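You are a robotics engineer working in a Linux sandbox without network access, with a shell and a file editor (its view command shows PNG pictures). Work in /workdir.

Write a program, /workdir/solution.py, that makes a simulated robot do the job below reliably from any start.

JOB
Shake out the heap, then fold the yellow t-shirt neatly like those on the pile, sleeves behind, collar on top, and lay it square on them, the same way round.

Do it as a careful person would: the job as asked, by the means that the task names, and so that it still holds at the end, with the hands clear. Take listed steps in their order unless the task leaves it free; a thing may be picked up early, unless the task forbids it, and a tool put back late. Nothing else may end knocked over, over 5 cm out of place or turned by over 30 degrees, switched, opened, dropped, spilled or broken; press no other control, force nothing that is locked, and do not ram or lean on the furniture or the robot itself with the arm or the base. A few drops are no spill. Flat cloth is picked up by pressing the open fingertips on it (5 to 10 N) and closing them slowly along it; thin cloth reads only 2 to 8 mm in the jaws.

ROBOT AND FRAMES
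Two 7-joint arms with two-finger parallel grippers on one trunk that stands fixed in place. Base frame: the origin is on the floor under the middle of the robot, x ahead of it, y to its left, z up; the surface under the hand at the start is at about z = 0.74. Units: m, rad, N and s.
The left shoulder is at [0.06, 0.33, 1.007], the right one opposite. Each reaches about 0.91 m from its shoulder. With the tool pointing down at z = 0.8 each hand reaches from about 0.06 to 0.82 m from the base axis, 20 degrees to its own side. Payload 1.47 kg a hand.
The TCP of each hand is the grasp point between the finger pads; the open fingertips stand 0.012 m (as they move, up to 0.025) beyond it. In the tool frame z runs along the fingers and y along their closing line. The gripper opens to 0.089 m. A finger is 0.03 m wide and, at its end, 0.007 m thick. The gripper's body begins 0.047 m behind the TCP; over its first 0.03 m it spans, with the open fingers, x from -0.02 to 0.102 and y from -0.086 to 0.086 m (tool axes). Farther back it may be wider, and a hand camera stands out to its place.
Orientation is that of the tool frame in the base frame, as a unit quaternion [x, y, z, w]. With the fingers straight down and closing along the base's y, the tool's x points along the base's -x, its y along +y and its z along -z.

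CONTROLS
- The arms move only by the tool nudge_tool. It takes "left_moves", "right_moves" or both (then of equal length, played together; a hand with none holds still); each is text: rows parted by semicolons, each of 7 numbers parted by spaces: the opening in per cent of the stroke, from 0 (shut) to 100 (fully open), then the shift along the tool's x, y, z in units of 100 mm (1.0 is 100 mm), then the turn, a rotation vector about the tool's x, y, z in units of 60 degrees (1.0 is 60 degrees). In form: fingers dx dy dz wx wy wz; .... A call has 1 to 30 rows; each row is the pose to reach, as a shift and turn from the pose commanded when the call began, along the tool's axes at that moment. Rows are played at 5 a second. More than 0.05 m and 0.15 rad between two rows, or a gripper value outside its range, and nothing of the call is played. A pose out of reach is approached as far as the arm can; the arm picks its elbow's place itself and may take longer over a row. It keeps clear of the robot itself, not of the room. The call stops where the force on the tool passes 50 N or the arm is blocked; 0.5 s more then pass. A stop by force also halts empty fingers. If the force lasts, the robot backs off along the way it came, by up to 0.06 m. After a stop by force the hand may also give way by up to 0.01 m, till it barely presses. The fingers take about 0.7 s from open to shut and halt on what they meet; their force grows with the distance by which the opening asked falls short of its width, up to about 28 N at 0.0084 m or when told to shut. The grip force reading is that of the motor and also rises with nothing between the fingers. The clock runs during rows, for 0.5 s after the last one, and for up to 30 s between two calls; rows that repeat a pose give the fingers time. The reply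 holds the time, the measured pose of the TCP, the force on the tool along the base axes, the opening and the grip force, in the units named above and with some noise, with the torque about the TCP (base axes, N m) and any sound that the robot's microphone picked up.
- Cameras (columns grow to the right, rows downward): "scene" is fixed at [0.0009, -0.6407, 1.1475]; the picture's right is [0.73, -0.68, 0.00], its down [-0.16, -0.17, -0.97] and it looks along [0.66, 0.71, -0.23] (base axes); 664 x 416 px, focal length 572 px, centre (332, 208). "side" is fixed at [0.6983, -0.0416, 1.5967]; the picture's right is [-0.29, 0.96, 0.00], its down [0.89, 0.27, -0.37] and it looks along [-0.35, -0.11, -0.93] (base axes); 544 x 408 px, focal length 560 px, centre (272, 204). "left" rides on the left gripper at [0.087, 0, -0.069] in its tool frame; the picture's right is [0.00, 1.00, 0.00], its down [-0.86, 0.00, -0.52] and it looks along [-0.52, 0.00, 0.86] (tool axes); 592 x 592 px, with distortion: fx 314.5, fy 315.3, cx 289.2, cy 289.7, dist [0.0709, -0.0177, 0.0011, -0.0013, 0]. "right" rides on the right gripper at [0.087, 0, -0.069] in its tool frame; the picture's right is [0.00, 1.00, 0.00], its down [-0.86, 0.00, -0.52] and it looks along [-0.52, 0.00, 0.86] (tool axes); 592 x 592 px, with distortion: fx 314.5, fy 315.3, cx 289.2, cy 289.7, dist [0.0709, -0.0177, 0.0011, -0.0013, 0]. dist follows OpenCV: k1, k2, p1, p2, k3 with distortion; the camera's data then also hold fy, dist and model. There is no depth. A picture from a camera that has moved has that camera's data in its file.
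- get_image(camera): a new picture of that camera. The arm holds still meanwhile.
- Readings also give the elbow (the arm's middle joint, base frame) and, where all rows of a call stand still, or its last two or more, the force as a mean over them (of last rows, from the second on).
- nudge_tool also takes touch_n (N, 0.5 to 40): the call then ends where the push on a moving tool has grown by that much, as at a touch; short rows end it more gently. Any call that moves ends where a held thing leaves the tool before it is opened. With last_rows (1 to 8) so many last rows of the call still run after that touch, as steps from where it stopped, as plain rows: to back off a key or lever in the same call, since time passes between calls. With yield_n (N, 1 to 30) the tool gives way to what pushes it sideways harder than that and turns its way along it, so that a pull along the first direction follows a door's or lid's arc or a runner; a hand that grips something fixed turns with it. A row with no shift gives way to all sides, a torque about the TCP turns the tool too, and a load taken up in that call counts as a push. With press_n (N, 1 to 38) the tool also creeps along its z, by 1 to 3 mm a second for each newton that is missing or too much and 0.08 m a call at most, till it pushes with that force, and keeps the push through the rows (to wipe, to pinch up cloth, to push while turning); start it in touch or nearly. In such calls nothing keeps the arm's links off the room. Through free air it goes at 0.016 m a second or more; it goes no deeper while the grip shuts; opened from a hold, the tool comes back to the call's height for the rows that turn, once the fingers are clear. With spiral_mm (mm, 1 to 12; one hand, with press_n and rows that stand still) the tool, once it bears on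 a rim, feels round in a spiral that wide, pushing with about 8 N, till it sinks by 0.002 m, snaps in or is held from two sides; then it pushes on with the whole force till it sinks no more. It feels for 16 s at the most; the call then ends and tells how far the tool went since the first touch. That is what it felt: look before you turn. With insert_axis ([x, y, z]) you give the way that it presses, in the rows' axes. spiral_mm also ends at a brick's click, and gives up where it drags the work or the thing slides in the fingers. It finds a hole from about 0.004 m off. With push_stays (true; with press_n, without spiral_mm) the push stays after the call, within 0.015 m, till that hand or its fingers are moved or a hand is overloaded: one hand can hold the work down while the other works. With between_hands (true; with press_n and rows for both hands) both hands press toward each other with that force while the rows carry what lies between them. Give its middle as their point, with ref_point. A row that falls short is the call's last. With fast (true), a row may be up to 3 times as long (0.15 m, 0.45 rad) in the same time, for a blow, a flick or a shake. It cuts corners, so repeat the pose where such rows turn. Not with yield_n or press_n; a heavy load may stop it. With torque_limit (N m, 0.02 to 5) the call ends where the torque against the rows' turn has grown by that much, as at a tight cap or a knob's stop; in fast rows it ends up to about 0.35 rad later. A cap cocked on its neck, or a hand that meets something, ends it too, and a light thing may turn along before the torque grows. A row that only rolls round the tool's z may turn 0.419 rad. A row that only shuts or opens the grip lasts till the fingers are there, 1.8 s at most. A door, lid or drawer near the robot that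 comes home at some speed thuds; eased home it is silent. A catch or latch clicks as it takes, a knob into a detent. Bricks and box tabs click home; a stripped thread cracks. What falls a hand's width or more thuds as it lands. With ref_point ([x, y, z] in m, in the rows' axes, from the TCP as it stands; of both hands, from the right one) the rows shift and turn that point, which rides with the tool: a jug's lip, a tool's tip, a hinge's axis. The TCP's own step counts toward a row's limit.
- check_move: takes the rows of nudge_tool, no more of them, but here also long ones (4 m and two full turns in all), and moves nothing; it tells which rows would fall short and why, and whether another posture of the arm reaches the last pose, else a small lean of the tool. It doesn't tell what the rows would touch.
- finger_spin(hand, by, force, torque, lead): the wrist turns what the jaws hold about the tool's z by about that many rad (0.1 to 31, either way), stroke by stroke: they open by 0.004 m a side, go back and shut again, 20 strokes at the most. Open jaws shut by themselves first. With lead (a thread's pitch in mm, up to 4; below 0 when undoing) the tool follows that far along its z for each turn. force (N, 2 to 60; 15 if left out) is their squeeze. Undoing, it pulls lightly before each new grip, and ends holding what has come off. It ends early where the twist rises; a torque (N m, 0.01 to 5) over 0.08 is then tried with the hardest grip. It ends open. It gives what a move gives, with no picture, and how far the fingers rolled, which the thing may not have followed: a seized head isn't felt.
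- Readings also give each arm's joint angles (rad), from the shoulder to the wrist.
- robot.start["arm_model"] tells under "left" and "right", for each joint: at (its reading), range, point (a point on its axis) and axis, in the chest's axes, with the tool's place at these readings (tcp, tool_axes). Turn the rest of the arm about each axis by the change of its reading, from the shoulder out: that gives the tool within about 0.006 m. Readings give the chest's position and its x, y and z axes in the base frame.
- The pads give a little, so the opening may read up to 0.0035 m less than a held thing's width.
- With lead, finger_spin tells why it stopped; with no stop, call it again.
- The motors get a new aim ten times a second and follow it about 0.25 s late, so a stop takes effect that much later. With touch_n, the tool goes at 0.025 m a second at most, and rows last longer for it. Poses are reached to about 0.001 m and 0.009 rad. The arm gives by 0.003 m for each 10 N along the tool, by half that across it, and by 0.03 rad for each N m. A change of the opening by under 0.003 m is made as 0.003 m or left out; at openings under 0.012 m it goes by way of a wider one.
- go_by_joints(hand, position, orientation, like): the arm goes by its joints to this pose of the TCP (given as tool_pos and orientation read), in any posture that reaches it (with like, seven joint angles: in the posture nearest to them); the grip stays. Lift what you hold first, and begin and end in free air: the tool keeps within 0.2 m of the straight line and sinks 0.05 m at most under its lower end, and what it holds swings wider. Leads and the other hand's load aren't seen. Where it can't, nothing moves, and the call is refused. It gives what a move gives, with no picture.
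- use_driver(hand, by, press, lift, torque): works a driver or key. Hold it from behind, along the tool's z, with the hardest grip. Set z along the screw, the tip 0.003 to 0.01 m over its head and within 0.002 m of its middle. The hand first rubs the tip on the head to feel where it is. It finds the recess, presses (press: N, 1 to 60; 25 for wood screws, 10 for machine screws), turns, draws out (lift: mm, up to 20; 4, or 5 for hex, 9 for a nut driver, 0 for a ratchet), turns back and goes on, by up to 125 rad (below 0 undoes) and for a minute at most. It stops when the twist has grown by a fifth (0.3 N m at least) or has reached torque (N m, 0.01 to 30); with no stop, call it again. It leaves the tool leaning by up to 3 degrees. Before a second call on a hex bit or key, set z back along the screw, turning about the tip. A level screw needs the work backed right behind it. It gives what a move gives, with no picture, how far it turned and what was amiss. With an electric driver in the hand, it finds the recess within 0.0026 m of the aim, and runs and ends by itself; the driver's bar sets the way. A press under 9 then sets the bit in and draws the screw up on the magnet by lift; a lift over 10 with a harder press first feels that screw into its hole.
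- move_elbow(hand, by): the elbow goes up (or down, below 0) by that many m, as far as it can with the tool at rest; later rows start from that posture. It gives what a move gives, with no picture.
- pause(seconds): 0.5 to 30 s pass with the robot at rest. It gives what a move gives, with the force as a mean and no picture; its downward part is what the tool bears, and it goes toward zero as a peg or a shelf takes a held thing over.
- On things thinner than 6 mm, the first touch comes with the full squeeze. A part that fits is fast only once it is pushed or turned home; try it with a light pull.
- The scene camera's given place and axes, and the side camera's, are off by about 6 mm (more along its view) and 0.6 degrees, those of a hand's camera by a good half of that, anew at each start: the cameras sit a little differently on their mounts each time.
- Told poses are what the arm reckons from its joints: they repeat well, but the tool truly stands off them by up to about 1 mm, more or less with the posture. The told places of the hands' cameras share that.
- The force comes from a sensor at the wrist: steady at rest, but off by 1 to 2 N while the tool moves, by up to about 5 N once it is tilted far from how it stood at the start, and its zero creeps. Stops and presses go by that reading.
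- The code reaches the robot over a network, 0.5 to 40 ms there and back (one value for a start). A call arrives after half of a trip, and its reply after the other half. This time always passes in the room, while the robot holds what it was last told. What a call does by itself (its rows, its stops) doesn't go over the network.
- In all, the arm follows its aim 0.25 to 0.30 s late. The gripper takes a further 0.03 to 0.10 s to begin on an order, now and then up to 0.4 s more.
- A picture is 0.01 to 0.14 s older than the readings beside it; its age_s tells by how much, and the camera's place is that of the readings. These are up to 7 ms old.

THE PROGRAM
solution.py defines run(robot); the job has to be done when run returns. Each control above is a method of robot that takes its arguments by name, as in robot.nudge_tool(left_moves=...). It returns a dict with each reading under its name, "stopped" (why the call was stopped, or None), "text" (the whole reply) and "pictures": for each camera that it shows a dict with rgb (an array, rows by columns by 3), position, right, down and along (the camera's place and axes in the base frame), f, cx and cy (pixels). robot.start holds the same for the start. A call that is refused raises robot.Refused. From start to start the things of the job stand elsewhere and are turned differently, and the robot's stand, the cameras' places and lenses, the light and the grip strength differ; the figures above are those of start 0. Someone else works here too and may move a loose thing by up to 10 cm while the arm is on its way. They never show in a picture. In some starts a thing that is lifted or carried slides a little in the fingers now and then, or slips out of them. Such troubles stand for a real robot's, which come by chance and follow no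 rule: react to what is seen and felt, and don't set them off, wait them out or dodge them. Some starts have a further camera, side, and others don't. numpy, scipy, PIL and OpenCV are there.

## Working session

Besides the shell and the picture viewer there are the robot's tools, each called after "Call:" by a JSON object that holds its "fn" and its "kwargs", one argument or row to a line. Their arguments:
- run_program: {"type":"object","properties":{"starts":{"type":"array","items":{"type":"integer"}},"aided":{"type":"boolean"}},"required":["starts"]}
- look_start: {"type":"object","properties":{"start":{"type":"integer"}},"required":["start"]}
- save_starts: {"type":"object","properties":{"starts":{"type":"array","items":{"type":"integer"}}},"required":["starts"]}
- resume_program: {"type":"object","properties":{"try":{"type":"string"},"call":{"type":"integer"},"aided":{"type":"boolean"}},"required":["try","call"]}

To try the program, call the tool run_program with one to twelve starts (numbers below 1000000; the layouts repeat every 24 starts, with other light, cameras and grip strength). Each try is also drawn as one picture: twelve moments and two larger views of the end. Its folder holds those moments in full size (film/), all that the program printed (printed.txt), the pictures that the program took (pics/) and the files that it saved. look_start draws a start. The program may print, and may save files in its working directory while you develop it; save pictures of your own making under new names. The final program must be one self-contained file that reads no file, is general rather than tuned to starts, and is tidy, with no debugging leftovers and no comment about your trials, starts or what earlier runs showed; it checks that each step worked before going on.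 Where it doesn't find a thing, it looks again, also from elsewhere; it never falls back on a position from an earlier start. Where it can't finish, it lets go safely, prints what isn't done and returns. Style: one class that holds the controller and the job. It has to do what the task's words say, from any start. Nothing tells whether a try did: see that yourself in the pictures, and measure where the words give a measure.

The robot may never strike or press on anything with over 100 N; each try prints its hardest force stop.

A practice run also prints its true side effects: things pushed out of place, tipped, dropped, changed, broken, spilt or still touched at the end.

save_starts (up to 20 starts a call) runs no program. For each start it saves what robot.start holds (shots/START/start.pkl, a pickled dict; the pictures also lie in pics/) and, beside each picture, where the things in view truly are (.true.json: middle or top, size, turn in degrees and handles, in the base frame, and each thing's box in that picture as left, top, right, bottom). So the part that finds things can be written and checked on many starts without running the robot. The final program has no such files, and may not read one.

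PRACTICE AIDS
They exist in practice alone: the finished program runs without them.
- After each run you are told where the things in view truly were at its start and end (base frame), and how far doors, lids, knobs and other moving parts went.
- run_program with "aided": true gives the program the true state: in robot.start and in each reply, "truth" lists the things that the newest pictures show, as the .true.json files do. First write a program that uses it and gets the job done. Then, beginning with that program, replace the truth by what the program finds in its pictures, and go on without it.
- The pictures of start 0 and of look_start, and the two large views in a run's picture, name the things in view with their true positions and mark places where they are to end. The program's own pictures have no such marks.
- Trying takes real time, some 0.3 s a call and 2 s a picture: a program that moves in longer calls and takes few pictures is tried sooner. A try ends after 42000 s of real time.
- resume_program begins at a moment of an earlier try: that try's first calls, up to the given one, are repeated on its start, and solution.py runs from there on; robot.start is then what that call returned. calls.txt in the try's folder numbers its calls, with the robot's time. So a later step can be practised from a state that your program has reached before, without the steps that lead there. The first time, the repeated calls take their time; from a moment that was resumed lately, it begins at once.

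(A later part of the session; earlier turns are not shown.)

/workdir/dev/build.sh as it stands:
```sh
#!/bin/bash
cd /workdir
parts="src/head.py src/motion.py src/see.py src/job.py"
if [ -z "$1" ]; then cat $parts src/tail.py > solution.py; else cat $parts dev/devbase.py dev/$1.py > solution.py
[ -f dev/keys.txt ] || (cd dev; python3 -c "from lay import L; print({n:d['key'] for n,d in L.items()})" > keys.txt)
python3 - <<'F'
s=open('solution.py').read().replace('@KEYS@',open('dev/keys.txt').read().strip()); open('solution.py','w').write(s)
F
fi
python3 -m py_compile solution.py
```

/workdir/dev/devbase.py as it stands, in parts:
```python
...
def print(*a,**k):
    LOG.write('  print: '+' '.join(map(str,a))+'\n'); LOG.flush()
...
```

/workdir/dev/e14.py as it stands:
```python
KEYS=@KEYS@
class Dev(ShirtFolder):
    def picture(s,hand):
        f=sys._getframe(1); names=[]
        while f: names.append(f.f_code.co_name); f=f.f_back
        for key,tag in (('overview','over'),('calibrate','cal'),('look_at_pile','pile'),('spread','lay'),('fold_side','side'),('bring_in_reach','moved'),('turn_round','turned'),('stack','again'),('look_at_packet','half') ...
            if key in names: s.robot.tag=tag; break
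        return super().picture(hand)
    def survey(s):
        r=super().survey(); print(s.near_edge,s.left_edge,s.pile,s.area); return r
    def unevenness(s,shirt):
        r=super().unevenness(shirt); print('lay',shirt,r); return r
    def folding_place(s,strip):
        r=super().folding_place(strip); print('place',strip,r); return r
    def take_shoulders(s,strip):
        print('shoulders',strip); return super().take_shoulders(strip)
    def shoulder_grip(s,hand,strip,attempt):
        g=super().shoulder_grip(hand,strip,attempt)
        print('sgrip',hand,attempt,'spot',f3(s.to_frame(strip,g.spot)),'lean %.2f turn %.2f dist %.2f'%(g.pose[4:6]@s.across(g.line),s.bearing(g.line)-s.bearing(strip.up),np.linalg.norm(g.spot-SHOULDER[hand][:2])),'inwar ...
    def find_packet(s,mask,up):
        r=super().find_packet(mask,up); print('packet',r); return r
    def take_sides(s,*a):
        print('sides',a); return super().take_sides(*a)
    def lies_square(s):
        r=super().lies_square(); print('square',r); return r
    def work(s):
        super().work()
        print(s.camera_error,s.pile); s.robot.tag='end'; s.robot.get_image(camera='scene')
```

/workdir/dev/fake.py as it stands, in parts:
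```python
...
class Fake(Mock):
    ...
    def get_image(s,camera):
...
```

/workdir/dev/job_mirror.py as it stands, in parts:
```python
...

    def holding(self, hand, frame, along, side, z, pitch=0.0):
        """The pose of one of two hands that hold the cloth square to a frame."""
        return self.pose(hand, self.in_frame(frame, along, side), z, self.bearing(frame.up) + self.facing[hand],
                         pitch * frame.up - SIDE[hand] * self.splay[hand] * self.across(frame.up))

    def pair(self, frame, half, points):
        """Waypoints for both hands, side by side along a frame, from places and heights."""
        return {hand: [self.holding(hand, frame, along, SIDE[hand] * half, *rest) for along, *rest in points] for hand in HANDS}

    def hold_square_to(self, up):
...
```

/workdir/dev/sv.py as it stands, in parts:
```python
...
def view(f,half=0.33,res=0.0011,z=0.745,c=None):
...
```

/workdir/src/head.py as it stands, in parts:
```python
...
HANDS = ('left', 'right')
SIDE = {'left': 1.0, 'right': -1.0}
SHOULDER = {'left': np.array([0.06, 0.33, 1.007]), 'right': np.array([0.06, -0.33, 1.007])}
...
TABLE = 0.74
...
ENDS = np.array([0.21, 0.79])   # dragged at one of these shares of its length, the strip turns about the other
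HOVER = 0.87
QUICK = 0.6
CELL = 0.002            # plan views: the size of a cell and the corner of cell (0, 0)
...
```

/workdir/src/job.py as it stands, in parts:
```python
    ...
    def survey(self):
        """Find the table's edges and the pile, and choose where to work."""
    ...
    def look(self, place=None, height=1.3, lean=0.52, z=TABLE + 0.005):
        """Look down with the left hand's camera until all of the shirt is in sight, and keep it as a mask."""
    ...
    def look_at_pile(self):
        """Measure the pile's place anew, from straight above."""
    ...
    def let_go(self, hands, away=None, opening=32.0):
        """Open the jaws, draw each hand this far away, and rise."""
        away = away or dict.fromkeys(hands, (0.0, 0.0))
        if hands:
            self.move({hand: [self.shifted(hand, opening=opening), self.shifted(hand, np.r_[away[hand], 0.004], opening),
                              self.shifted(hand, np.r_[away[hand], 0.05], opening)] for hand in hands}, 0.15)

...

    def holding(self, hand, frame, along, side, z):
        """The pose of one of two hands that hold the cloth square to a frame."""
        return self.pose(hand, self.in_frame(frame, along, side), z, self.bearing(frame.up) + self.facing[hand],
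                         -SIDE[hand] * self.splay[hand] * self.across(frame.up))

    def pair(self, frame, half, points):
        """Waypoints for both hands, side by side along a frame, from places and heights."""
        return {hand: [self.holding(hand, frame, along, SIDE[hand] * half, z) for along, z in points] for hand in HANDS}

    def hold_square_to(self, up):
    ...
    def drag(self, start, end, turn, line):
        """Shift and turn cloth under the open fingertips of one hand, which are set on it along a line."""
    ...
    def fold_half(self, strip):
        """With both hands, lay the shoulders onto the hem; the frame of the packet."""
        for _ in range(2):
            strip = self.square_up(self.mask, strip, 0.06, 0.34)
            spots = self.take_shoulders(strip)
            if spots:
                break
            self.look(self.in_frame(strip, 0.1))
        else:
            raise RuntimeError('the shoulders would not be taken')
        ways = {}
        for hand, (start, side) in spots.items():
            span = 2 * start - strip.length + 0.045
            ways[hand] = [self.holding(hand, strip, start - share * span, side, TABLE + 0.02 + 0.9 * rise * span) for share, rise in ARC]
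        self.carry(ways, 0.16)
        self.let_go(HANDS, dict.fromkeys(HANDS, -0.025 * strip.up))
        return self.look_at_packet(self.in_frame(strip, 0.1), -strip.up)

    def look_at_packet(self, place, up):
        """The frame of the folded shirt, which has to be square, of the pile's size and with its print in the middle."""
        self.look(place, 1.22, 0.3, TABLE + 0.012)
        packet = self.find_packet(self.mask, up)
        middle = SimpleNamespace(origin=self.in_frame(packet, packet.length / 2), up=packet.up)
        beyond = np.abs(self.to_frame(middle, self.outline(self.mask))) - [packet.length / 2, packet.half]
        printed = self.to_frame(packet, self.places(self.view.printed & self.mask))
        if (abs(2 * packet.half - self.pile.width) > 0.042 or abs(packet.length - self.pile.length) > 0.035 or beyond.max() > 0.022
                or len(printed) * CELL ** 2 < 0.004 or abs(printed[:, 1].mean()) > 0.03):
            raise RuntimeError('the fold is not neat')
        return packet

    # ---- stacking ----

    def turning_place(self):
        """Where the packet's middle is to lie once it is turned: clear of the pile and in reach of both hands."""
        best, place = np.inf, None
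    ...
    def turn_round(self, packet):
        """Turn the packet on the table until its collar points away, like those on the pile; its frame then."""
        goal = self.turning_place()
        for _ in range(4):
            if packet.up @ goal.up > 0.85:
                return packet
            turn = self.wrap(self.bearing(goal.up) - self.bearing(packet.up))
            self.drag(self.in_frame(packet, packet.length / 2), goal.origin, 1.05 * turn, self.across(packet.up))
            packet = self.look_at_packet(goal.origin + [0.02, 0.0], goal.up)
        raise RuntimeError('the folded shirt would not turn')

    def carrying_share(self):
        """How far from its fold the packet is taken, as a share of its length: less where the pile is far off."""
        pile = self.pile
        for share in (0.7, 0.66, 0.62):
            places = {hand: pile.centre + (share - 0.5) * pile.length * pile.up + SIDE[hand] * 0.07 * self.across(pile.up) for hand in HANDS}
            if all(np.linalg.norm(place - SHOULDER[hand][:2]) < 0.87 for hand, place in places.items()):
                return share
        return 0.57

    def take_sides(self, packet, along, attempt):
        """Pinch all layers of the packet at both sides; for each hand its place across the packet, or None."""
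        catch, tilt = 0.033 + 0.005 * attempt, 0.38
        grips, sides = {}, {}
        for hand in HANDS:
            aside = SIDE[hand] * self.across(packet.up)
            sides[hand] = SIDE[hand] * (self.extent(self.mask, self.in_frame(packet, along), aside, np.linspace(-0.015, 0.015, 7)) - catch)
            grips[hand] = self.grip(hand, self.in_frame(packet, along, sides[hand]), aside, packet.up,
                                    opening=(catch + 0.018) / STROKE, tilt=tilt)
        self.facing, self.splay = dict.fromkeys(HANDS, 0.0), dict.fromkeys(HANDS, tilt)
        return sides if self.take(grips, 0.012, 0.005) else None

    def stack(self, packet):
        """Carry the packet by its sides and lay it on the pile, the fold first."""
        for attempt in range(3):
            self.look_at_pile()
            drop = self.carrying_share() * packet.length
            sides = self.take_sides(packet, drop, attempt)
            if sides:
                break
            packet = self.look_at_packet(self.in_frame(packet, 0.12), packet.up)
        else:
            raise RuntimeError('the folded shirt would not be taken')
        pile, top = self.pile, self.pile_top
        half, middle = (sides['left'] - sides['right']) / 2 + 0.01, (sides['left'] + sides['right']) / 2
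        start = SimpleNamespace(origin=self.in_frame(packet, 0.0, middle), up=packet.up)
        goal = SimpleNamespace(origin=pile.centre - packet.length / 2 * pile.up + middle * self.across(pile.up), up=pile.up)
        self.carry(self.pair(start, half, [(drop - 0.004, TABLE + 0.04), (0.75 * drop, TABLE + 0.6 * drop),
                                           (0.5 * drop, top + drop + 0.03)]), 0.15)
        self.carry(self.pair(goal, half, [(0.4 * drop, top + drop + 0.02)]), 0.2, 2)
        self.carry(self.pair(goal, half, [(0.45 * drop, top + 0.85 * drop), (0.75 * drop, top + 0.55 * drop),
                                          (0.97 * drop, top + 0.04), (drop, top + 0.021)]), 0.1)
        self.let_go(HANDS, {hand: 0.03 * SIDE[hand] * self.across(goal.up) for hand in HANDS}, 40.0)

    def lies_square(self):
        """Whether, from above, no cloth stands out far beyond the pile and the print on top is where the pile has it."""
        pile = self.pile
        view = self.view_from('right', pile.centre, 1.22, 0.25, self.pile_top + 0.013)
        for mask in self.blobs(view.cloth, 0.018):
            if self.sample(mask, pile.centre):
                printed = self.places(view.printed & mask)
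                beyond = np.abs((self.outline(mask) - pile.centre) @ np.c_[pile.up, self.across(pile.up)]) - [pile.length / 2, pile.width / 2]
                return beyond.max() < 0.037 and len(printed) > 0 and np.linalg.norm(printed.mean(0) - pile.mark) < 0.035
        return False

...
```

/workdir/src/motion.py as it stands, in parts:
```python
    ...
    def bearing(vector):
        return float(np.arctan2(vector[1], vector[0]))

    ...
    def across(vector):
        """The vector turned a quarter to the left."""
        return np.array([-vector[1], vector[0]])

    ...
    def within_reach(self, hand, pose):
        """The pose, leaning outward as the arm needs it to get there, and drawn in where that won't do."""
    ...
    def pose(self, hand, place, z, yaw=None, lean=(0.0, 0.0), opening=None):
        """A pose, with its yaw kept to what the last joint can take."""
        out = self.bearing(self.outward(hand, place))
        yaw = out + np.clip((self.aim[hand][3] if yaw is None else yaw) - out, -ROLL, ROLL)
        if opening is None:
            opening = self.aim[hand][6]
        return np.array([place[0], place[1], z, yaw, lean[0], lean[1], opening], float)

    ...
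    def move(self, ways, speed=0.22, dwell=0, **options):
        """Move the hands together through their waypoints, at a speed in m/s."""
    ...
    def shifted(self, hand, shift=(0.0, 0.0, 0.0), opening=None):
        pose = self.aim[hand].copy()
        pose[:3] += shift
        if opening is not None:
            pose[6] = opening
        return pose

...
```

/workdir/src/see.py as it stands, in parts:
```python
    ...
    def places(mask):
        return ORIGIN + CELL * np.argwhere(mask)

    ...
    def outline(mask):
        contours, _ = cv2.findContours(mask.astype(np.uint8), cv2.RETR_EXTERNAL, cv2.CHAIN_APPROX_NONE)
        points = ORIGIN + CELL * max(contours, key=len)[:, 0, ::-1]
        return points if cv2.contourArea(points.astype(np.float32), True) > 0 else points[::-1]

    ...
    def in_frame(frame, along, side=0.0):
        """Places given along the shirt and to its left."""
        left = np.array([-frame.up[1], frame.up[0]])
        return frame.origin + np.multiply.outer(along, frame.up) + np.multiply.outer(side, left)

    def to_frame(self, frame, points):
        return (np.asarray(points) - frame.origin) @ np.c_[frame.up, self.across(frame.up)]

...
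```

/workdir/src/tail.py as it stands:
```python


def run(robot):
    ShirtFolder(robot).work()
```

```bash
cd /workdir; cp src/job.py dev/job_023.py; python3 - <<'E'
import re
p='src/job.py'; s=open(p).read()
def rep(a,b):
    global s
    assert s.count(a)==1,(s.count(a),a); s=s.replace(a,b)
rep('''    def holding(self, hand, frame, along, side, z):
        """The pose of one of two hands that hold the cloth square to a frame."""
        return self.pose(hand, self.in_frame(frame, along, side), z, self.bearing(frame.up) + self.facing[hand],
                         -SIDE[hand] * self.splay[hand] * self.across(frame.up))

    def pair(self, frame, half, points):
        """Waypoints for both hands, side by side along a frame, from places and heights."""
        return {hand: [self.holding(hand, frame, along, SIDE[hand] * half, z) for along, z in points] for hand in HANDS}
''','''    def holding(self, hand, frame, along, side, z, pitch=0.0):
        """The pose of one of two hands that hold the cloth square to a frame."""
        return self.pose(hand, self.in_frame(frame, along, side), z, self.bearing(frame.up) + self.facing[hand],
                         pitch * frame.up - SIDE[hand] * self.splay[hand] * self.across(frame.up))

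    def pair(self, frame, half, points, pitch=0.0):
        """Waypoints for both hands, side by side along a frame, from places and heights."""
        return {hand: [self.holding(hand, frame, along, SIDE[hand] * half, z, pitch) for along, z in points] for hand in HANDS}
''')
rep("span = 2 * start - strip.length + 0.045","span = 2 * start - strip.length + OVERLAP")
a=s.index("    def look_at_packet("); b=s.index("    # ---- stacking ----")
s=s[:a]+'''    def look_at_packet(self, place, up):
        """The frame of the folded shirt, from a look at the place where it is expected."""
        self.look(place, 1.22, 0.3, TABLE + 0.012)
        return self.find_packet(self.mask, up)

    def check_packet(self, packet):
        """The folded shirt has to be square, of the pile's size and with its print in the middle."""
        middle = SimpleNamespace(origin=self.in_frame(packet, packet.length / 2), up=packet.up)
        beyond = np.abs(self.to_frame(middle, self.outline(self.mask))) - [packet.length / 2, packet.half]
        misfit = np.array([packet.length - self.pile.length, 2 * packet.half - self.pile.width]) - LOFT
        printed = self.to_frame(packet, self.places(self.view.printed & self.mask))
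        if (np.abs(misfit).max() > 0.028 or beyond.max() > 0.02
                or len(printed) * CELL ** 2 < 0.004 or abs(printed[:, 1].mean()) > 0.03):
            raise RuntimeError('the fold is not neat')

'''+s[b:]
rep("self.drag(self.in_frame(packet, packet.length / 2), goal.origin,","self.drag(self.in_frame(packet, self.pile.length / 2), goal.origin,")
a=s.index("    def carrying_share("); b=s.index("    def take_sides(")
s=s[:a]+s[b:]
rep("catch, tilt = 0.033 + 0.005 * attempt, 0.38","catch, tilt = CATCH + 0.004 * attempt, 0.38")
a=s.index("    def stack("); b=s.index("    def lies_square(")
s=s[:a]+'''    def landing_shift(self, goal, half, along):
        """How far to the left of its place on the pile the packet has to be set down for both hands to reach."""
        def cost(shift):
            far = max(np.linalg.norm(self.in_frame(goal, along, shift + SIDE[hand] * half) - SHOULDER[hand][:2]) for hand in HANDS)
            return 10 * max(far - 0.88, 0) + abs(shift)
        return min(np.arange(-5, 6) / 100, key=cost)

    def stack(self, packet):
        """Carry the packet by its sides and lay it on the pile, the fold first."""
        for attempt in range(3):
            self.check_packet(packet)
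            self.look_at_pile()
            drop = SHARE * packet.length
            sides = self.take_sides(packet, drop, attempt)
            if sides:
                break
            packet = self.look_at_packet(self.in_frame(packet, 0.12), packet.up)
        else:
            raise RuntimeError('the folded shirt would not be taken')
        pile, top, left = self.pile, self.pile_top, self.across(self.pile.up)
        half, middle = (sides['left'] - sides['right']) / 2 + 0.01, (sides['left'] + sides['right']) / 2
        start = SimpleNamespace(origin=self.in_frame(packet, 0.0, middle), up=packet.up)
        goal = SimpleNamespace(origin=pile.centre - packet.length / 2 * pile.up + middle * left, up=pile.up)
        shift = self.landing_shift(goal, half, drop)
        goal.origin += shift * left
        self.carry(self.pair(start, half, [(drop - 0.004, TABLE + 0.04), (0.75 * drop, TABLE + 0.6 * drop),
                                           (0.5 * drop, top + drop + 0.03)], PITCH), 0.15)
        self.carry(self.pair(goal, half, [(0.4 * drop - BACK, top + drop + 0.02)], PITCH), 0.2, 2)
        self.carry(self.pair(goal, half, [(0.45 * drop - BACK, top + 0.85 * drop), (0.75 * drop - BACK, top + 0.55 * drop),
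                                          (0.97 * drop - BACK, top + 0.035), (drop, top + 0.021)], PITCH), 0.1)
        away = {hand: 0.03 * SIDE[hand] * left for hand in HANDS}
        if shift:
            free, holder = HANDS if shift > 0 else HANDS[::-1]
            self.let_go([free], away, 40.0)
            self.carry({holder: [self.shifted(holder, np.r_[-shift * left, 0.0])]}, 0.05)
        self.let_go([hand for hand in HANDS if self.aim[hand][6] < 1], away, 40.0)

'''+s[b:]
rep("beyond.max() < 0.037 and","beyond.max() < LOFT / 2 + 0.024 and")
open(p,'w').write(s)
p='src/head.py'; s=open(p).read()
rep("HOVER = 0.87\n","""OVERLAP = 0.074         # the shoulders are carried this far beyond the hem, as the fold's bend takes up cloth
LOFT = 0.012            # the pile is this much longer and wider than its top
CATCH = 0.04            # how much of the packet's side each hand gathers
SHARE = 0.56            # where the packet is held, as a share of its length from the fold
PITCH = 0.3             # how far the hands tip the carried packet toward its fold
BACK = 0.0
HOVER = 0.87
""")
open(p,'w').write(s)
E
cat > dev/e15.py <<'E'
exec(open('/dev/null').read()) if False else None
E
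python3 - <<'E'
s=open('/workdir/dev/e14.py').read()
s=s.replace("""        r=super().survey(); print(s.near_edge,s.left_edge,s.pile,s.area); return r
""","""        r=super().survey(); print(s.near_edge,s.left_edge,s.pile,s.area)
        n=min(KEYS,key=lambda n:np.linalg.norm(np.array(KEYS[n])-s.pile.centre)); s.force=None
        if n in PLAN and s.robot.start.get('truth'):
            *v,s.force=PLAN[n]; globals().update(zip(('SHARE','PITCH','CATCH','BACK'),v)); print('layout',n,PLAN[n])
        return r
    def carry(s,ways,speed=0.22,dwell=0):
        f=sys._getframe(1).f_code.co_name; g=sys._getframe(2).f_code.co_name
        if s.force==g and f=='shake':
            s.force=None; h='left'; s.move({h:s.shifted(h,opening=40.0)},dwell=3); s.aim[h][6]=0.0; s.move({h:s.shifted(h)},dwell=3); print('FORCED slip')
        if f=='stack' and speed==0.1: s.robot.tag='hang'; s.robot.get_image(camera='scene')
        return super().carry(ways,speed,dwell)
    def spread(s,place):
        s.rounds=getattr(s,'rounds',0)+1
        if s.rounds>2 and s.robot.start.get('truth'): raise LookupError('dev limit')
        return super().spread(place)
    def shake_by_corners(s,pairs,misses):
        r=super().shake_by_corners(pairs,misses); print('corners',len(pairs),misses,r); return r
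    def shake_by_hem(s,shirt,spots):
        r=super().shake_by_hem(shirt,spots); print('hem',shirt,spots,r); return r
    def landing_shift(s,*a):
        r=super().landing_shift(*a); print('shift',r); return r
""").replace("""print('square',r); return r
""","""print('square',r); s.robot.get_image(camera='scene')
        if s.force=='end': s.force=None; print('FORCED'); return False
        return r
""").replace("class Dev","""PLAN={0:(.5,.2,.04,0,'end'),3:(.5,.4,.045,.015,None),8:(.57,.2,.04,.015,'end'),9:(.57,.4,.045,0,'shake_by_hem'),11:(.5,.2,.045,0,None),12:(.57,.3,.04,0,None),
      17:(.5,.4,.04,0,'end'),18:(.57,.4,.04,.015,None),19:(.57,.2,.045,.015,'shake_by_corners'),21:(.57,.2,.045,0,'end'),22:(.5,.2,.04,.015,None),23:(.57,.4,.04,0,'shake_by_hem')}
class Dev""")
open('/workdir/dev/e15.py','w').write(s)
E
bash dev/build.sh e15; cat dev/keys.txt; cd dev; OMP_NUM_THREADS=1 timeout 560 python3 fake.py 0 8 12 19 22 23 13 2 | cut -c1-200; grep -h "shift" /tmp/mock/{0,8,12,19,22,23,13,2}/log.txt
```

```text
{0: [0.646, -0.321], 1: [0.613, -0.133], 2: [0.654, 0.011], 3: [0.655, -0.157], 4: [0.505, -0.189], 5: [0.713, -0.182], 6: [0.713, -0.176], 7: [0.655, -0.275], 8: [0.538, 0.064], 9: [0.559, -0.308], 10: [0.602, 0.001], 11: [0.59, -0.236], 12: [0.642, -0.446], 13: [0.592, -0.341], 14: [0.762, -0.161], 15: [0.656, -0.321], 16: [0.58, -0.237], 17: [0.621, -0.286], 18: [0.692, -0.215], 19: [0.742, -0.193], 20: [0.544, -0.257], 21: [0.612, -0.27], 22: [0.7, -0.3], 23: [0.58, -0.322]}0 t=321 calls=167 clear=0.006 [123, 124, 125, 126] area (array([0.33, 0.06]), 0)
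  print: sgrip left 0 spot [0.409 0.060] lean -0.24 turn 0.45 dist 0.71 
  print: sgrip right 0 spot [0.410 -0.056] lean 0.38 turn -0.60 dist 0.76 
  print: DRAG [0.44 0.06] [0.45 0.06] -3.3
  print: This round failed: the shirt did not lie square on the pile.
  print: Not done: the shirt is not in sight.
8 t=345 calls=185 clear=0.004 [117, 141, 142, 143, 144, 145] area (array([0.35, 0.54]), -20)
  print: DRAG [0.43 0.51] [0.42 0.42] 0.36
  print: DRAG [0.68 0.43] [0.65 0.3 ] -0.51
  print: sgrip left 0 spot [0.403 0.068] lean -0.07 turn -0.75 dist 0.67 
  print: sgrip right 0 spot [0.410 -0.059] lean 0.66 turn 0.00 dist 0.82 inward
  print: DRAG [0.44 0.41] [0.45 0.34] -3.14
  print: This round failed: the shirt did not lie square on the pile.
  print: Not done: the shirt is not in sight.
12 t=259 calls=136 clear=0.006 [125, 126, 127] area (array([ 0.33, -0.05]), 0)
  print: sgrip left 0 spot [0.409 0.057] lean -0.42 turn 0.45 dist 0.75 
  print: sgrip right 0 spot [0.408 -0.060] lean 0.24 turn -0.45 dist 0.71 
  print: DRAG [ 0.44 -0.05] [ 0.45 -0.05] -3.3
19 t=285 calls=155 clear=-0.006 [146, 147, 148, 149, 150] area (array([0.36, 0.2 ]), 0)
  print: DRAG [0.45 0.2 ] [0.44 0.15] 0.18
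  print: DRAG [0.69 0.2 ] [0.7  0.12] -0.28
  print: sgrip left 0 spot [0.408 0.056] lean -0.29 turn 0.60 dist 0.72 
  print: sgrip right 0 spot [0.409 -0.052] lean 0.43 turn -0.75 dist 0.79 
  print: DRAG [0.46 0.15] [0.48 0.2 ] -3.2
22 t=248 calls=132 clear=0.005 [121, 122, 123, 124] area (array([0.32, 0.14]), -6)
  print: sgrip left 0 spot [0.407 0.061] lean -0.21 turn 0.45 dist 0.69 
  print: sgrip right 0 spot [0.408 -0.059] lean 0.36 turn -0.45 dist 0.76 
  print: DRAG [0.43 0.13] [0.44 0.13] 3.3
23 t=253 calls=134 clear=0.004 [125, 126, 127, 128, 129] area (array([0.32, 0.05]), 0)
  print: sgrip left 0 spot [0.407 0.061] lean -0.28 turn 0.30 dist 0.70 
  print: sgrip right 0 spot [0.407 -0.057] lean 0.36 turn -0.45 dist 0.74 
  print: DRAG [0.43 0.05] [0.44 0.05] 3.29
13 t=283 calls=154 clear=0.006 [145, 146, 147, 148, 149] area (array([0.36, 0.03]), 0)
  print: DRAG [0.45 0.03] [0.43 0.  ] 0.11
  print: DRAG [0.68 0.03] [0.69 0.  ] -0.11
  print: sgrip left 0 spot [0.408 0.057] lean -0.36 turn 0.45 dist 0.74 
  print: sgrip right 0 spot [0.407 -0.058] lean 0.29 turn -0.60 dist 0.74 
  print: DRAG [0.44 0.  ] [0.48 0.03] -3.3
2 t=257 calls=139 clear=0.004 [107, 130, 131, 132, 133, 134] area (array([0.32, 0.46]), -23)
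  print: DRAG [0.65 0.33] [0.63 0.29] -0.15
  print: sgrip left 0 spot [0.403 0.068] lean -0.10 turn 0.00 dist 0.65 
  print: sgrip right 0 spot [0.407 -0.064] lean 0.45 turn 0.00 dist 0.79 inward
  print: DRAG [0.42 0.42] [0.41 0.36] -3.14
  print: shift 0.0
  print: shift 0.0
  print: shift 0.05
  print: shift 0.0
  print: shift 0.03
  print: shift 0.0
  print: shift 0.0
  print: shift 0.0
```

```bash
cd /workdir/dev; grep -h "pic right pile" ../runs/023_start190/log.txt ../runs/023_start187/log.txt | cut -c1-300 | tail -4; grep -n "clear\|note" mock.py | cut -c1-260; awk '/print: sides/{p=1} p' /tmp/mock/19/log.txt | cut -c1-250 | sed -n 6,16p;  awk '/print: sides/{p=1} p' /tmp/mock/12/log.txt | cut -c1-250 | sed -n 6,16p
```

```text
[15 26.2|48]   pic right pile [0.573 -0.035 0.741 0.501 -0.031 0.741 0.461 0.079 0.741 0.537 -0.111 0.741] [0.415 0.009 0.745] 0.2 0.851 [0.404 0.032 0.549 -0.136 0.586 -0.093 0.466 0.097] [0.765 -0.224 0.771 -91.000] [0.775 -0.222 0.750 -94.000]
[137 258.1|3225]   pic right pile [0.538 0.150 0.748 0.531 0.093 0.747 0.415 0.134 0.745 0.442 0.113 0.764] [0.542 0.127 0.747] 0.25 0.777 [0.332 0.062 0.533 0.054 0.551 0.207 0.351 0.234] [0.765 -0.224 0.771 -91.000] [0.775 -0.222 0.750 -94.000]
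[15 24.7|46]   pic right pile [0.621 0.015 0.741 0.550 0.029 0.741 0.526 0.143 0.741 0.574 -0.056 0.741] [0.471 0.080 0.745] 0.21 0.851 [0.462 0.105 0.583 -0.082 0.626 -0.044 0.533 0.161] [0.742 -0.193 0.771 -94.000] [0.752 -0.194 0.750 -96.000]
[151 270.1|3492]   pic right pile [0.547 0.232 0.750 0.552 0.201 0.750 0.462 0.166 0.751 0.452 0.238 0.749] [0.571 0.204 0.744] 0.26 0.781 [0.356 0.273 0.382 0.105 0.573 0.126 0.564 0.282] [0.742 -0.193 0.771 -94.000] [0.752 -0.194 0.750 -96.000]
15:        s.t=0; s.gap={h:0.089 for h in s.arm}; s.nshot=0; s.minclear=9; s.calls=0; s.note=[]
43:            if c<0.02: s.note.append((s.calls,round(c,3)))
44:            s.minclear=min(s.minclear,c)
[166 263.1|7]   . nudge 4 {'press_n': 7} L[0.493 0.287 0.785] F[0, 0, 20] g0.0630/0 q(-0.0 0.2 0.0 2.3 0.6 0.7 -0.6) R[0.493 0.111 0.785] F[0, 0, 20] g0.0630/0 q(0.7 0.6 0.0 1.8 0.6 0.5 0.3)
[167 266.4|7]   . nudge 14 {'press_n': 7} L[0.493 0.258 0.785] F[0, 0, 20] g0.0060/20 q(0.0 0.2 0.0 2.3 0.7 0.6 -0.5) R[0.493 0.140 0.785] F[0, 0, 20] g0.0060/20 q(0.8 0.7 -0.0 1.8 0.6 0.5 0.3)
  print: shift 0.0
[168 268.7|7]   . nudge 9  L[0.425 0.264 0.960] F[0, 0, 20] g0.0060/20 q(-0.0 -0.5 0.0 2.6 0.5 0.9 -0.3) R[0.425 0.134 0.960] F[0, 0, 20] g0.0060/20 q(1.0 0.2 -0.1 2.0 0.2 0.5 0.8)
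[169 272.0|7]   . nudge 14  L[0.667 -0.124 0.950] F[0, 0, 20] g0.0060/20 q(0.6 0.8 0.0 1.0 0.3 0.9 0.4) R[0.658 -0.252 0.950] F[0, 0, 20] g0.0060/20 q(0.1 0.3 -0.0 1.8 0.5 0.9 -0.2)
[170 272.0|7]   pic scene hang
[171 274.5|7]   . nudge 10  L[0.753 -0.127 0.823] F[0, 0, 20] g0.0060/20 q(0.5 1.2 0.0 0.8 0.4 0.6 0.2) R[0.748 -0.258 0.825] F[0, 0, 20] g0.0060/20 q(0.0 0.8 0.0 1.4 0.5 0.8 -0.3)
[172 276.0|7]   . nudge 5  L[0.755 -0.097 0.873] F[0, 0, 20] g0.0356/0 q(0.5 1.0 0.0 1.0 0.4 0.6 0.1) R[0.746 -0.288 0.875] F[0, 0, 20] g0.0356/0 q(-0.0 0.7 -0.0 1.4 0.5 0.9 -0.3)
[173 278.5|7]   . go_by 1 {'hand': 'left', 'like': '[-0.948 0.300 0.000 1.800 0.000 1.100 -0.548]'} L[0.360 0.748 1.104] F[0, 0, 20] g0.0356/0 q(-0.9 0.1 0.0 1.5 0.0 1.5 -0.5)
[174 281.0|7]   . go_by 1 {'hand': 'right', 'like': '[0.243 0.300 0.000 1.800 0.000 1.100 0.243]'} R[0.675 -0.193 1.132] F[0, 0, 20] g0.0356/0 q(0.2 0.4 -0.0 1.1 -0.1 1.4 0.2)
[175 282.1|7]   . nudge 3 {'fast': True} L[0.360 0.748 1.104] F[0, 0, 20] g0.0890/0 q(-0.9 0.1 0.0 1.5 0.0 1.5 -0.5) R[0.675 -0.193 1.132] F[0, 0, 20] g0.0890/0 q(0.2 0.4 -0.0 1.1 -0.1 1.4 0.2)
[141 233.8|6]   . nudge 4 {'press_n': 7} L[0.466 0.040 0.785] F[0, 0, 20] g0.0580/0 q(0.5 0.3 0.0 2.3 0.8 0.5 -0.1) R[0.466 -0.143 0.785] F[0, 0, 20] g0.0580/0 q(0.3 0.2 0.0 2.4 0.8 0.5 -0.3)
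[142 236.9|6]   . nudge 13 {'press_n': 7} L[0.466 0.013 0.785] F[0, 0, 20] g0.0060/20 q(0.6 0.4 0.0 2.2 0.8 0.5 -0.1) R[0.466 -0.117 0.785] F[0, 0, 20] g0.0060/20 q(0.4 0.2 0.0 2.4 0.8 0.5 -0.3)
  print: shift 0.05
[143 239.4|6]   . nudge 10  L[0.396 0.018 0.960] F[0, 0, 20] g0.0060/20 q(0.7 -0.3 0.0 2.6 0.2 0.4 0.6) R[0.396 -0.122 0.960] F[0, 0, 20] g0.0060/20 q(0.4 -0.5 0.1 2.7 0.5 0.5 0.2)
[144 242.5|6]   . nudge 13  L[0.541 -0.348 0.948] F[0, 0, 20] g0.0060/20 q(1.0 1.0 -0.0 0.8 -0.2 0.7 1.4) R[0.584 -0.486 0.950] F[0, 0, 20] g0.0060/20 q(-0.4 0.3 -0.1 1.8 0.5 1.2 -1.0)
[145 242.5|6]   pic scene hang
[146 244.8|6]   . nudge 9  L[0.612 -0.324 0.821] F[0, 0, 20] g0.0060/20 q(0.9 1.3 -0.0 0.8 -0.3 0.3 1.4) R[0.656 -0.464 0.825] F[0, 0, 20] g0.0060/20 q(-0.4 0.6 0.0 1.6 0.6 1.0 -1.0)
[147 246.3|6]   . nudge 5  L[0.604 -0.296 0.871] F[0, 0, 20] g0.0356/0 q(0.9 1.0 -0.0 1.1 -0.4 0.3 1.5)
[148 248.0|6]   . nudge 6  R[0.671 -0.512 0.825] F[0, 0, 20] g0.0060/20 q(-0.4 0.8 -0.0 1.4 0.6 1.1 -1.0)
[149 249.5|6]   . nudge 5  R[0.679 -0.540 0.875] F[0, 0, 20] g0.0356/0 q(-0.5 0.8 -0.0 1.2 0.5 1.2 -1.0)
[150 252.0|6]   . go_by 1 {'hand': 'left', 'like': '[-0.510 0.300 0.000 1.800 0.000 1.100 -0.110]'} L[0.360 0.498 1.104] F[0, 0, 20] g0.0356/0 q(-0.5 -0.4 -0.0 2.1 -0.0 1.5 -0.1)
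```

```bash
cd /workdir/dev; sed -n 1,60p mock.py | cut -c1-260; awk '/print: sides/{p=1} p' /tmp/mock/19/log.txt | cut -c1-250 | sed -n 1,6p; grep -n "^\[14[4-9]\|^\[15[01]" /tmp/mock/19/log.txt | cut -c1-240
```

```text
import numpy as np, pickle, json, glob, sys
from scipy.spatial.transform import Rotation as Rot
from kin import Arm
def segdist(a,b,c,d):
    t=np.linspace(0,1,12)[:,None]; return np.linalg.norm((a+(b-a)*t)[:,None]-(c+(d-c)*t)[None],axis=2).min()
class Mock:
    class Refused(Exception): pass
    def __init__(s,n,truth=None,pics=None):
        s.start=pickle.load(open(f'/workdir/shots/{n}/start.pkl','rb'))
        th={}
        for f in sorted(glob.glob(f'/workdir/shots/{n}/pics/*.true.json')):
            for t in json.load(open(f))['things']: th[(t['name'],tuple(t['centre']))]=t
        s.start['truth']=list(th.values()); s.truth=truth; s.pics=pics
        s.arm={h:Arm(h,s.start) for h in('left','right')}; s.q={h:s.arm[h].at.copy() for h in s.arm}
        s.t=0; s.gap={h:0.089 for h in s.arm}; s.nshot=0; s.minclear=9; s.calls=0; s.note=[]
    def state(s,text=''):
        d={'t':s.t,'stopped':None,'text':text or 't:','pictures':{}}
        for h,a in s.arm.items():
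            x,R,P,A=a.fk(s.q[h]); d[h+'_tool_pos']=list(x); d[h+'_orientation']=list(Rot.from_matrix(R).as_quat())
            d[h+'_force']=[0,0,20]; d[h+'_finger_gap']=max(s.gap[h],0.006); d[h+'_grip_force']=20*(s.gap[h]<0.003); d[h+'_joint angles']=list(s.q[h]); d[h+'_elbow']=list(P[3])
        return d
    def caps(s,h):
        x,R,P,A=s.arm[h].fk(s.q[h]); T=lambda v:x+R@np.array(v)
        return [(P[0]-[0,0,0.27],P[0],0.065),(P[0],P[3],0.06),(P[3],P[5],0.055),(P[5],P[6],0.05),(P[6],T([0,0,-0.08]),0.045),
                (T([0,-0.06,-0.05]),T([0,0.06,-0.05]),0.025),(T([0,0,-0.1]),T([0.087,0,-0.07]),0.02),(T([0,0,-0.05]),T([0,0,0.02]),0.018)]
    def nudge_tool(s,left_moves=None,right_moves=None,fast=False,**kw):
        s.calls+=1
        mv={h:np.array([[float(v) for v in r.split()] for r in m.split(';')]) for h,m in(('left',left_moves),('right',right_moves)) if m}
        n=len(next(iter(mv.values()))); assert n<=30 and all(len(m)==n for m in mv.values())
        k=3 if fast else 1; P0={h:s.arm[h].fk(s.q[h])[:2] for h in mv}
        for h,m in mv.items():
            assert m[:,0].min()>=0 and m[:,0].max()<=100
            d=np.linalg.norm(np.diff(np.r_[np.zeros((1,3)),m[:,1:4]*0.1],axis=0),axis=1)
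            r=Rot.from_rotvec(np.r_[np.zeros((1,3)),m[:,4:]*np.pi/3]); a=(r[:-1].inv()*r[1:]).magnitude()
            if d.max()>0.05*k or a.max()>0.15*k: raise s.Refused('step %.3f %.3f'%(d.max(),a.max()))
        for i in range(n):
            for h,m in mv.items():
                x,R=P0[h]; p=x+R@m[i,1:4]*0.1; Rr=R@Rot.from_rotvec(m[i,4:]*np.pi/3).as_matrix()
                q,e=s.arm[h].ik(p,Rr,s.q[h]); s.q[h]=q; s.gap[h]=m[i,0]*0.00089
                if e>0.004 or abs(q[6])>3.05:
                    return s.state('%s hand out of reach, short by: row %d e=%.3f q=%s p=%s'%(h,i,e,q.round(2),p.round(3)))
            c=min(segdist(a,b,c,d)-r1-r2 for a,b,r1 in s.caps('left') for c,d,r2 in s.caps('right'))
            if c<0.02: s.note.append((s.calls,round(c,3)))
            s.minclear=min(s.minclear,c)
            s.t+=0.2
        s.t+=0.5
        return s.state()
    def pause(s,seconds): s.t+=seconds; return s.state()
    def get_image(s,camera):
        s.nshot+=1
        return {'pictures':{camera:{}},'truth':s.truth(s) if s.truth else s.start['truth']}
    def go_by_joints(s,hand,position,orientation,like):
        s.calls+=1; q,e=s.arm[hand].ik(np.array(position),Rot.from_quat(orientation).as_matrix(),like,150)
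        if e>0.004 or abs(q[6])>3.05: raise s.Refused('ik %.3f %s'%(e,q.round(2)))
        s.q[hand]=q; s.t+=2.5; return s.state()
  print: sides (namespace(origin=array([0.36699997, 0.19949997]), up=array([ 1.00000000e+00, -2.44299496e-16]), half=np.float64(0.0905), length=np.float64(0.221)), np.float64(0.12597), 0)
[162 257.5|7]   . go_by 1 {'hand': 'left', 'like': '[-0.112 0.300 0.000 1.800 0.000 1.100 -0.112]'} L[0.493 0.287 0.893] F[0, 0, 20] g0.0890/0 q(-0.1 0.0 0.1 2.3 0.5 0.9 -0.4)
[163 260.0|7]   . go_by 1 {'hand': 'right', 'like': '[0.679 0.300 0.000 1.800 0.000 1.100 0.679]'} R[0.493 0.111 0.893] F[0, 0, 20] g0.0890/0 q(0.6 0.4 0.1 1.8 0.4 0.7 0.5)
[164 260.7|7]   . nudge 1 {'fast': True} L[0.493 0.287 0.893] F[0, 0, 20] g0.0630/0 q(-0.1 0.0 0.1 2.3 0.5 0.9 -0.4) R[0.493 0.111 0.893] F[0, 0, 20] g0.0630/0 q(0.6 0.4 0.1 1.8 0.4 0.7 0.5)
[165 261.8|7]   . nudge 3  L[0.493 0.287 0.785] F[0, 0, 20] g0.0630/0 q(-0.1 0.2 0.0 2.3 0.6 0.7 -0.5) R[0.493 0.111 0.785] F[0, 0, 20] g0.0630/0 q(0.7 0.6 0.1 1.8 0.5 0.5 0.3)
[166 263.1|7]   . nudge 4 {'press_n': 7} L[0.493 0.287 0.785] F[0, 0, 20] g0.0630/0 q(-0.0 0.2 0.0 2.3 0.6 0.7 -0.6) R[0.493 0.111 0.785] F[0, 0, 20] g0.0630/0 q(0.7 0.6 0.0 1.8 0.6 0.5 0.3)
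156:[144 230.6|6]   . go_by 1 {'hand': 'left', 'like': '[0.629 0.300 0.000 1.800 0.000 1.100 0.629]'} L[0.383 0.148 1.128] F[0, 0, 20] g0.0285/0 q(0.6 -0.6 -0.0 2.2 -0.2 1.3 0.7)
157:[145 231.7|6]   . nudge 3 {'fast': True} L[0.383 0.148 1.128] F[0, 0, 20] g0.0890/0 q(0.6 -0.6 -0.0 2.2 -0.2 1.3 0.6) R[0.360 -0.360 1.105] F[0, 0, 20] g0.0890/0 q(-0.1 -0.6 0.0 2.2 -0.0 1.6 0.3)
158:[146 231.7|6]   pic left half
160:[147 234.2|7]   . go_by 1 {'hand': 'left', 'like': '[0.433 0.300 0.000 1.800 0.000 1.100 0.961]'} L[0.456 0.147 0.894] F[0, 0, 20] g0.0890/0 q(0.4 -0.0 -0.0 2.3 0.0 0.9 1.0)
161:[148 234.9|7]   . nudge 1 {'fast': True} L[0.456 0.147 0.895] F[0, 0, 20] g0.0890/0 q(0.4 -0.0 -0.0 2.3 0.0 0.9 1.0) R[0.360 -0.360 1.105] F[0, 0, 20] g0.0890/0 q(-0.1 -0.6 0.0 2.2 -0.0 1.6 0.3)
162:[149 236.4|7]   . nudge 5  L[0.456 0.147 0.785] F[0, 0, 20] g0.0890/0 q(0.4 0.2 -0.0 2.4 0.0 0.6 1.0)
163:[150 237.7|7]   . nudge 4 {'press_n': 3.5} L[0.456 0.147 0.785] F[0, 0, 20] g0.0890/0 q(0.4 0.2 -0.0 2.4 0.0 0.6 1.0)
164:[151 242.4|7]   . nudge 21 {'press_n': 3.5} L[0.475 0.192 0.785] F[0, 0, 20] g0.0890/0 q(0.3 0.2 0.1 2.4 -0.0 0.6 -1.9)
```

```bash
cd /workdir/dev; python3 - <<'E'
import numpy as np,re
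g={}; exec(open('/workdir/src/head.py').read()+open('/workdir/src/motion.py').read(),g)
C=g['ShirtFolder']; s=C.__new__(C)
for d in (0.84,0.86,0.87,0.88,0.89,0.9,0.92):
    o=np.array([0.64,-0.77]); o/=np.linalg.norm(o); p=np.r_[np.array([.06,.33])+d*o,0.803,0.3,0.3*np.array([.957,.289])-0.38*np.array([-.289,.957]),0]
    q=s.within_reach('left',p); print(d,'drawn',np.linalg.norm(q[:2]-p[:2]).round(3),'lean',np.linalg.norm(q[4:6]).round(2))
E
sed -i 's/22: \[0.7, -0.3\]/22: [0.765, -0.224]/' keys.txt; cd ..; bash dev/build.sh e15
```

```text
0.84 drawn 0.0 lean 0.56
0.86 drawn 0.0 lean 0.67
0.87 drawn 0.0 lean 0.74
0.88 drawn 0.0 lean 0.83
0.89 drawn 0.0 lean 0.95
0.9 drawn 0.007 lean 0.99
0.92 drawn 0.028 lean 0.99
```

```bash
cd /workdir; sed -i 's/max(far - 0.88, 0) + abs(shift)/max(far - 0.885, 0) + abs(shift)/' src/job.py; bash dev/build.sh e15; grep -c "0.885" solution.py
```

```text
1
```

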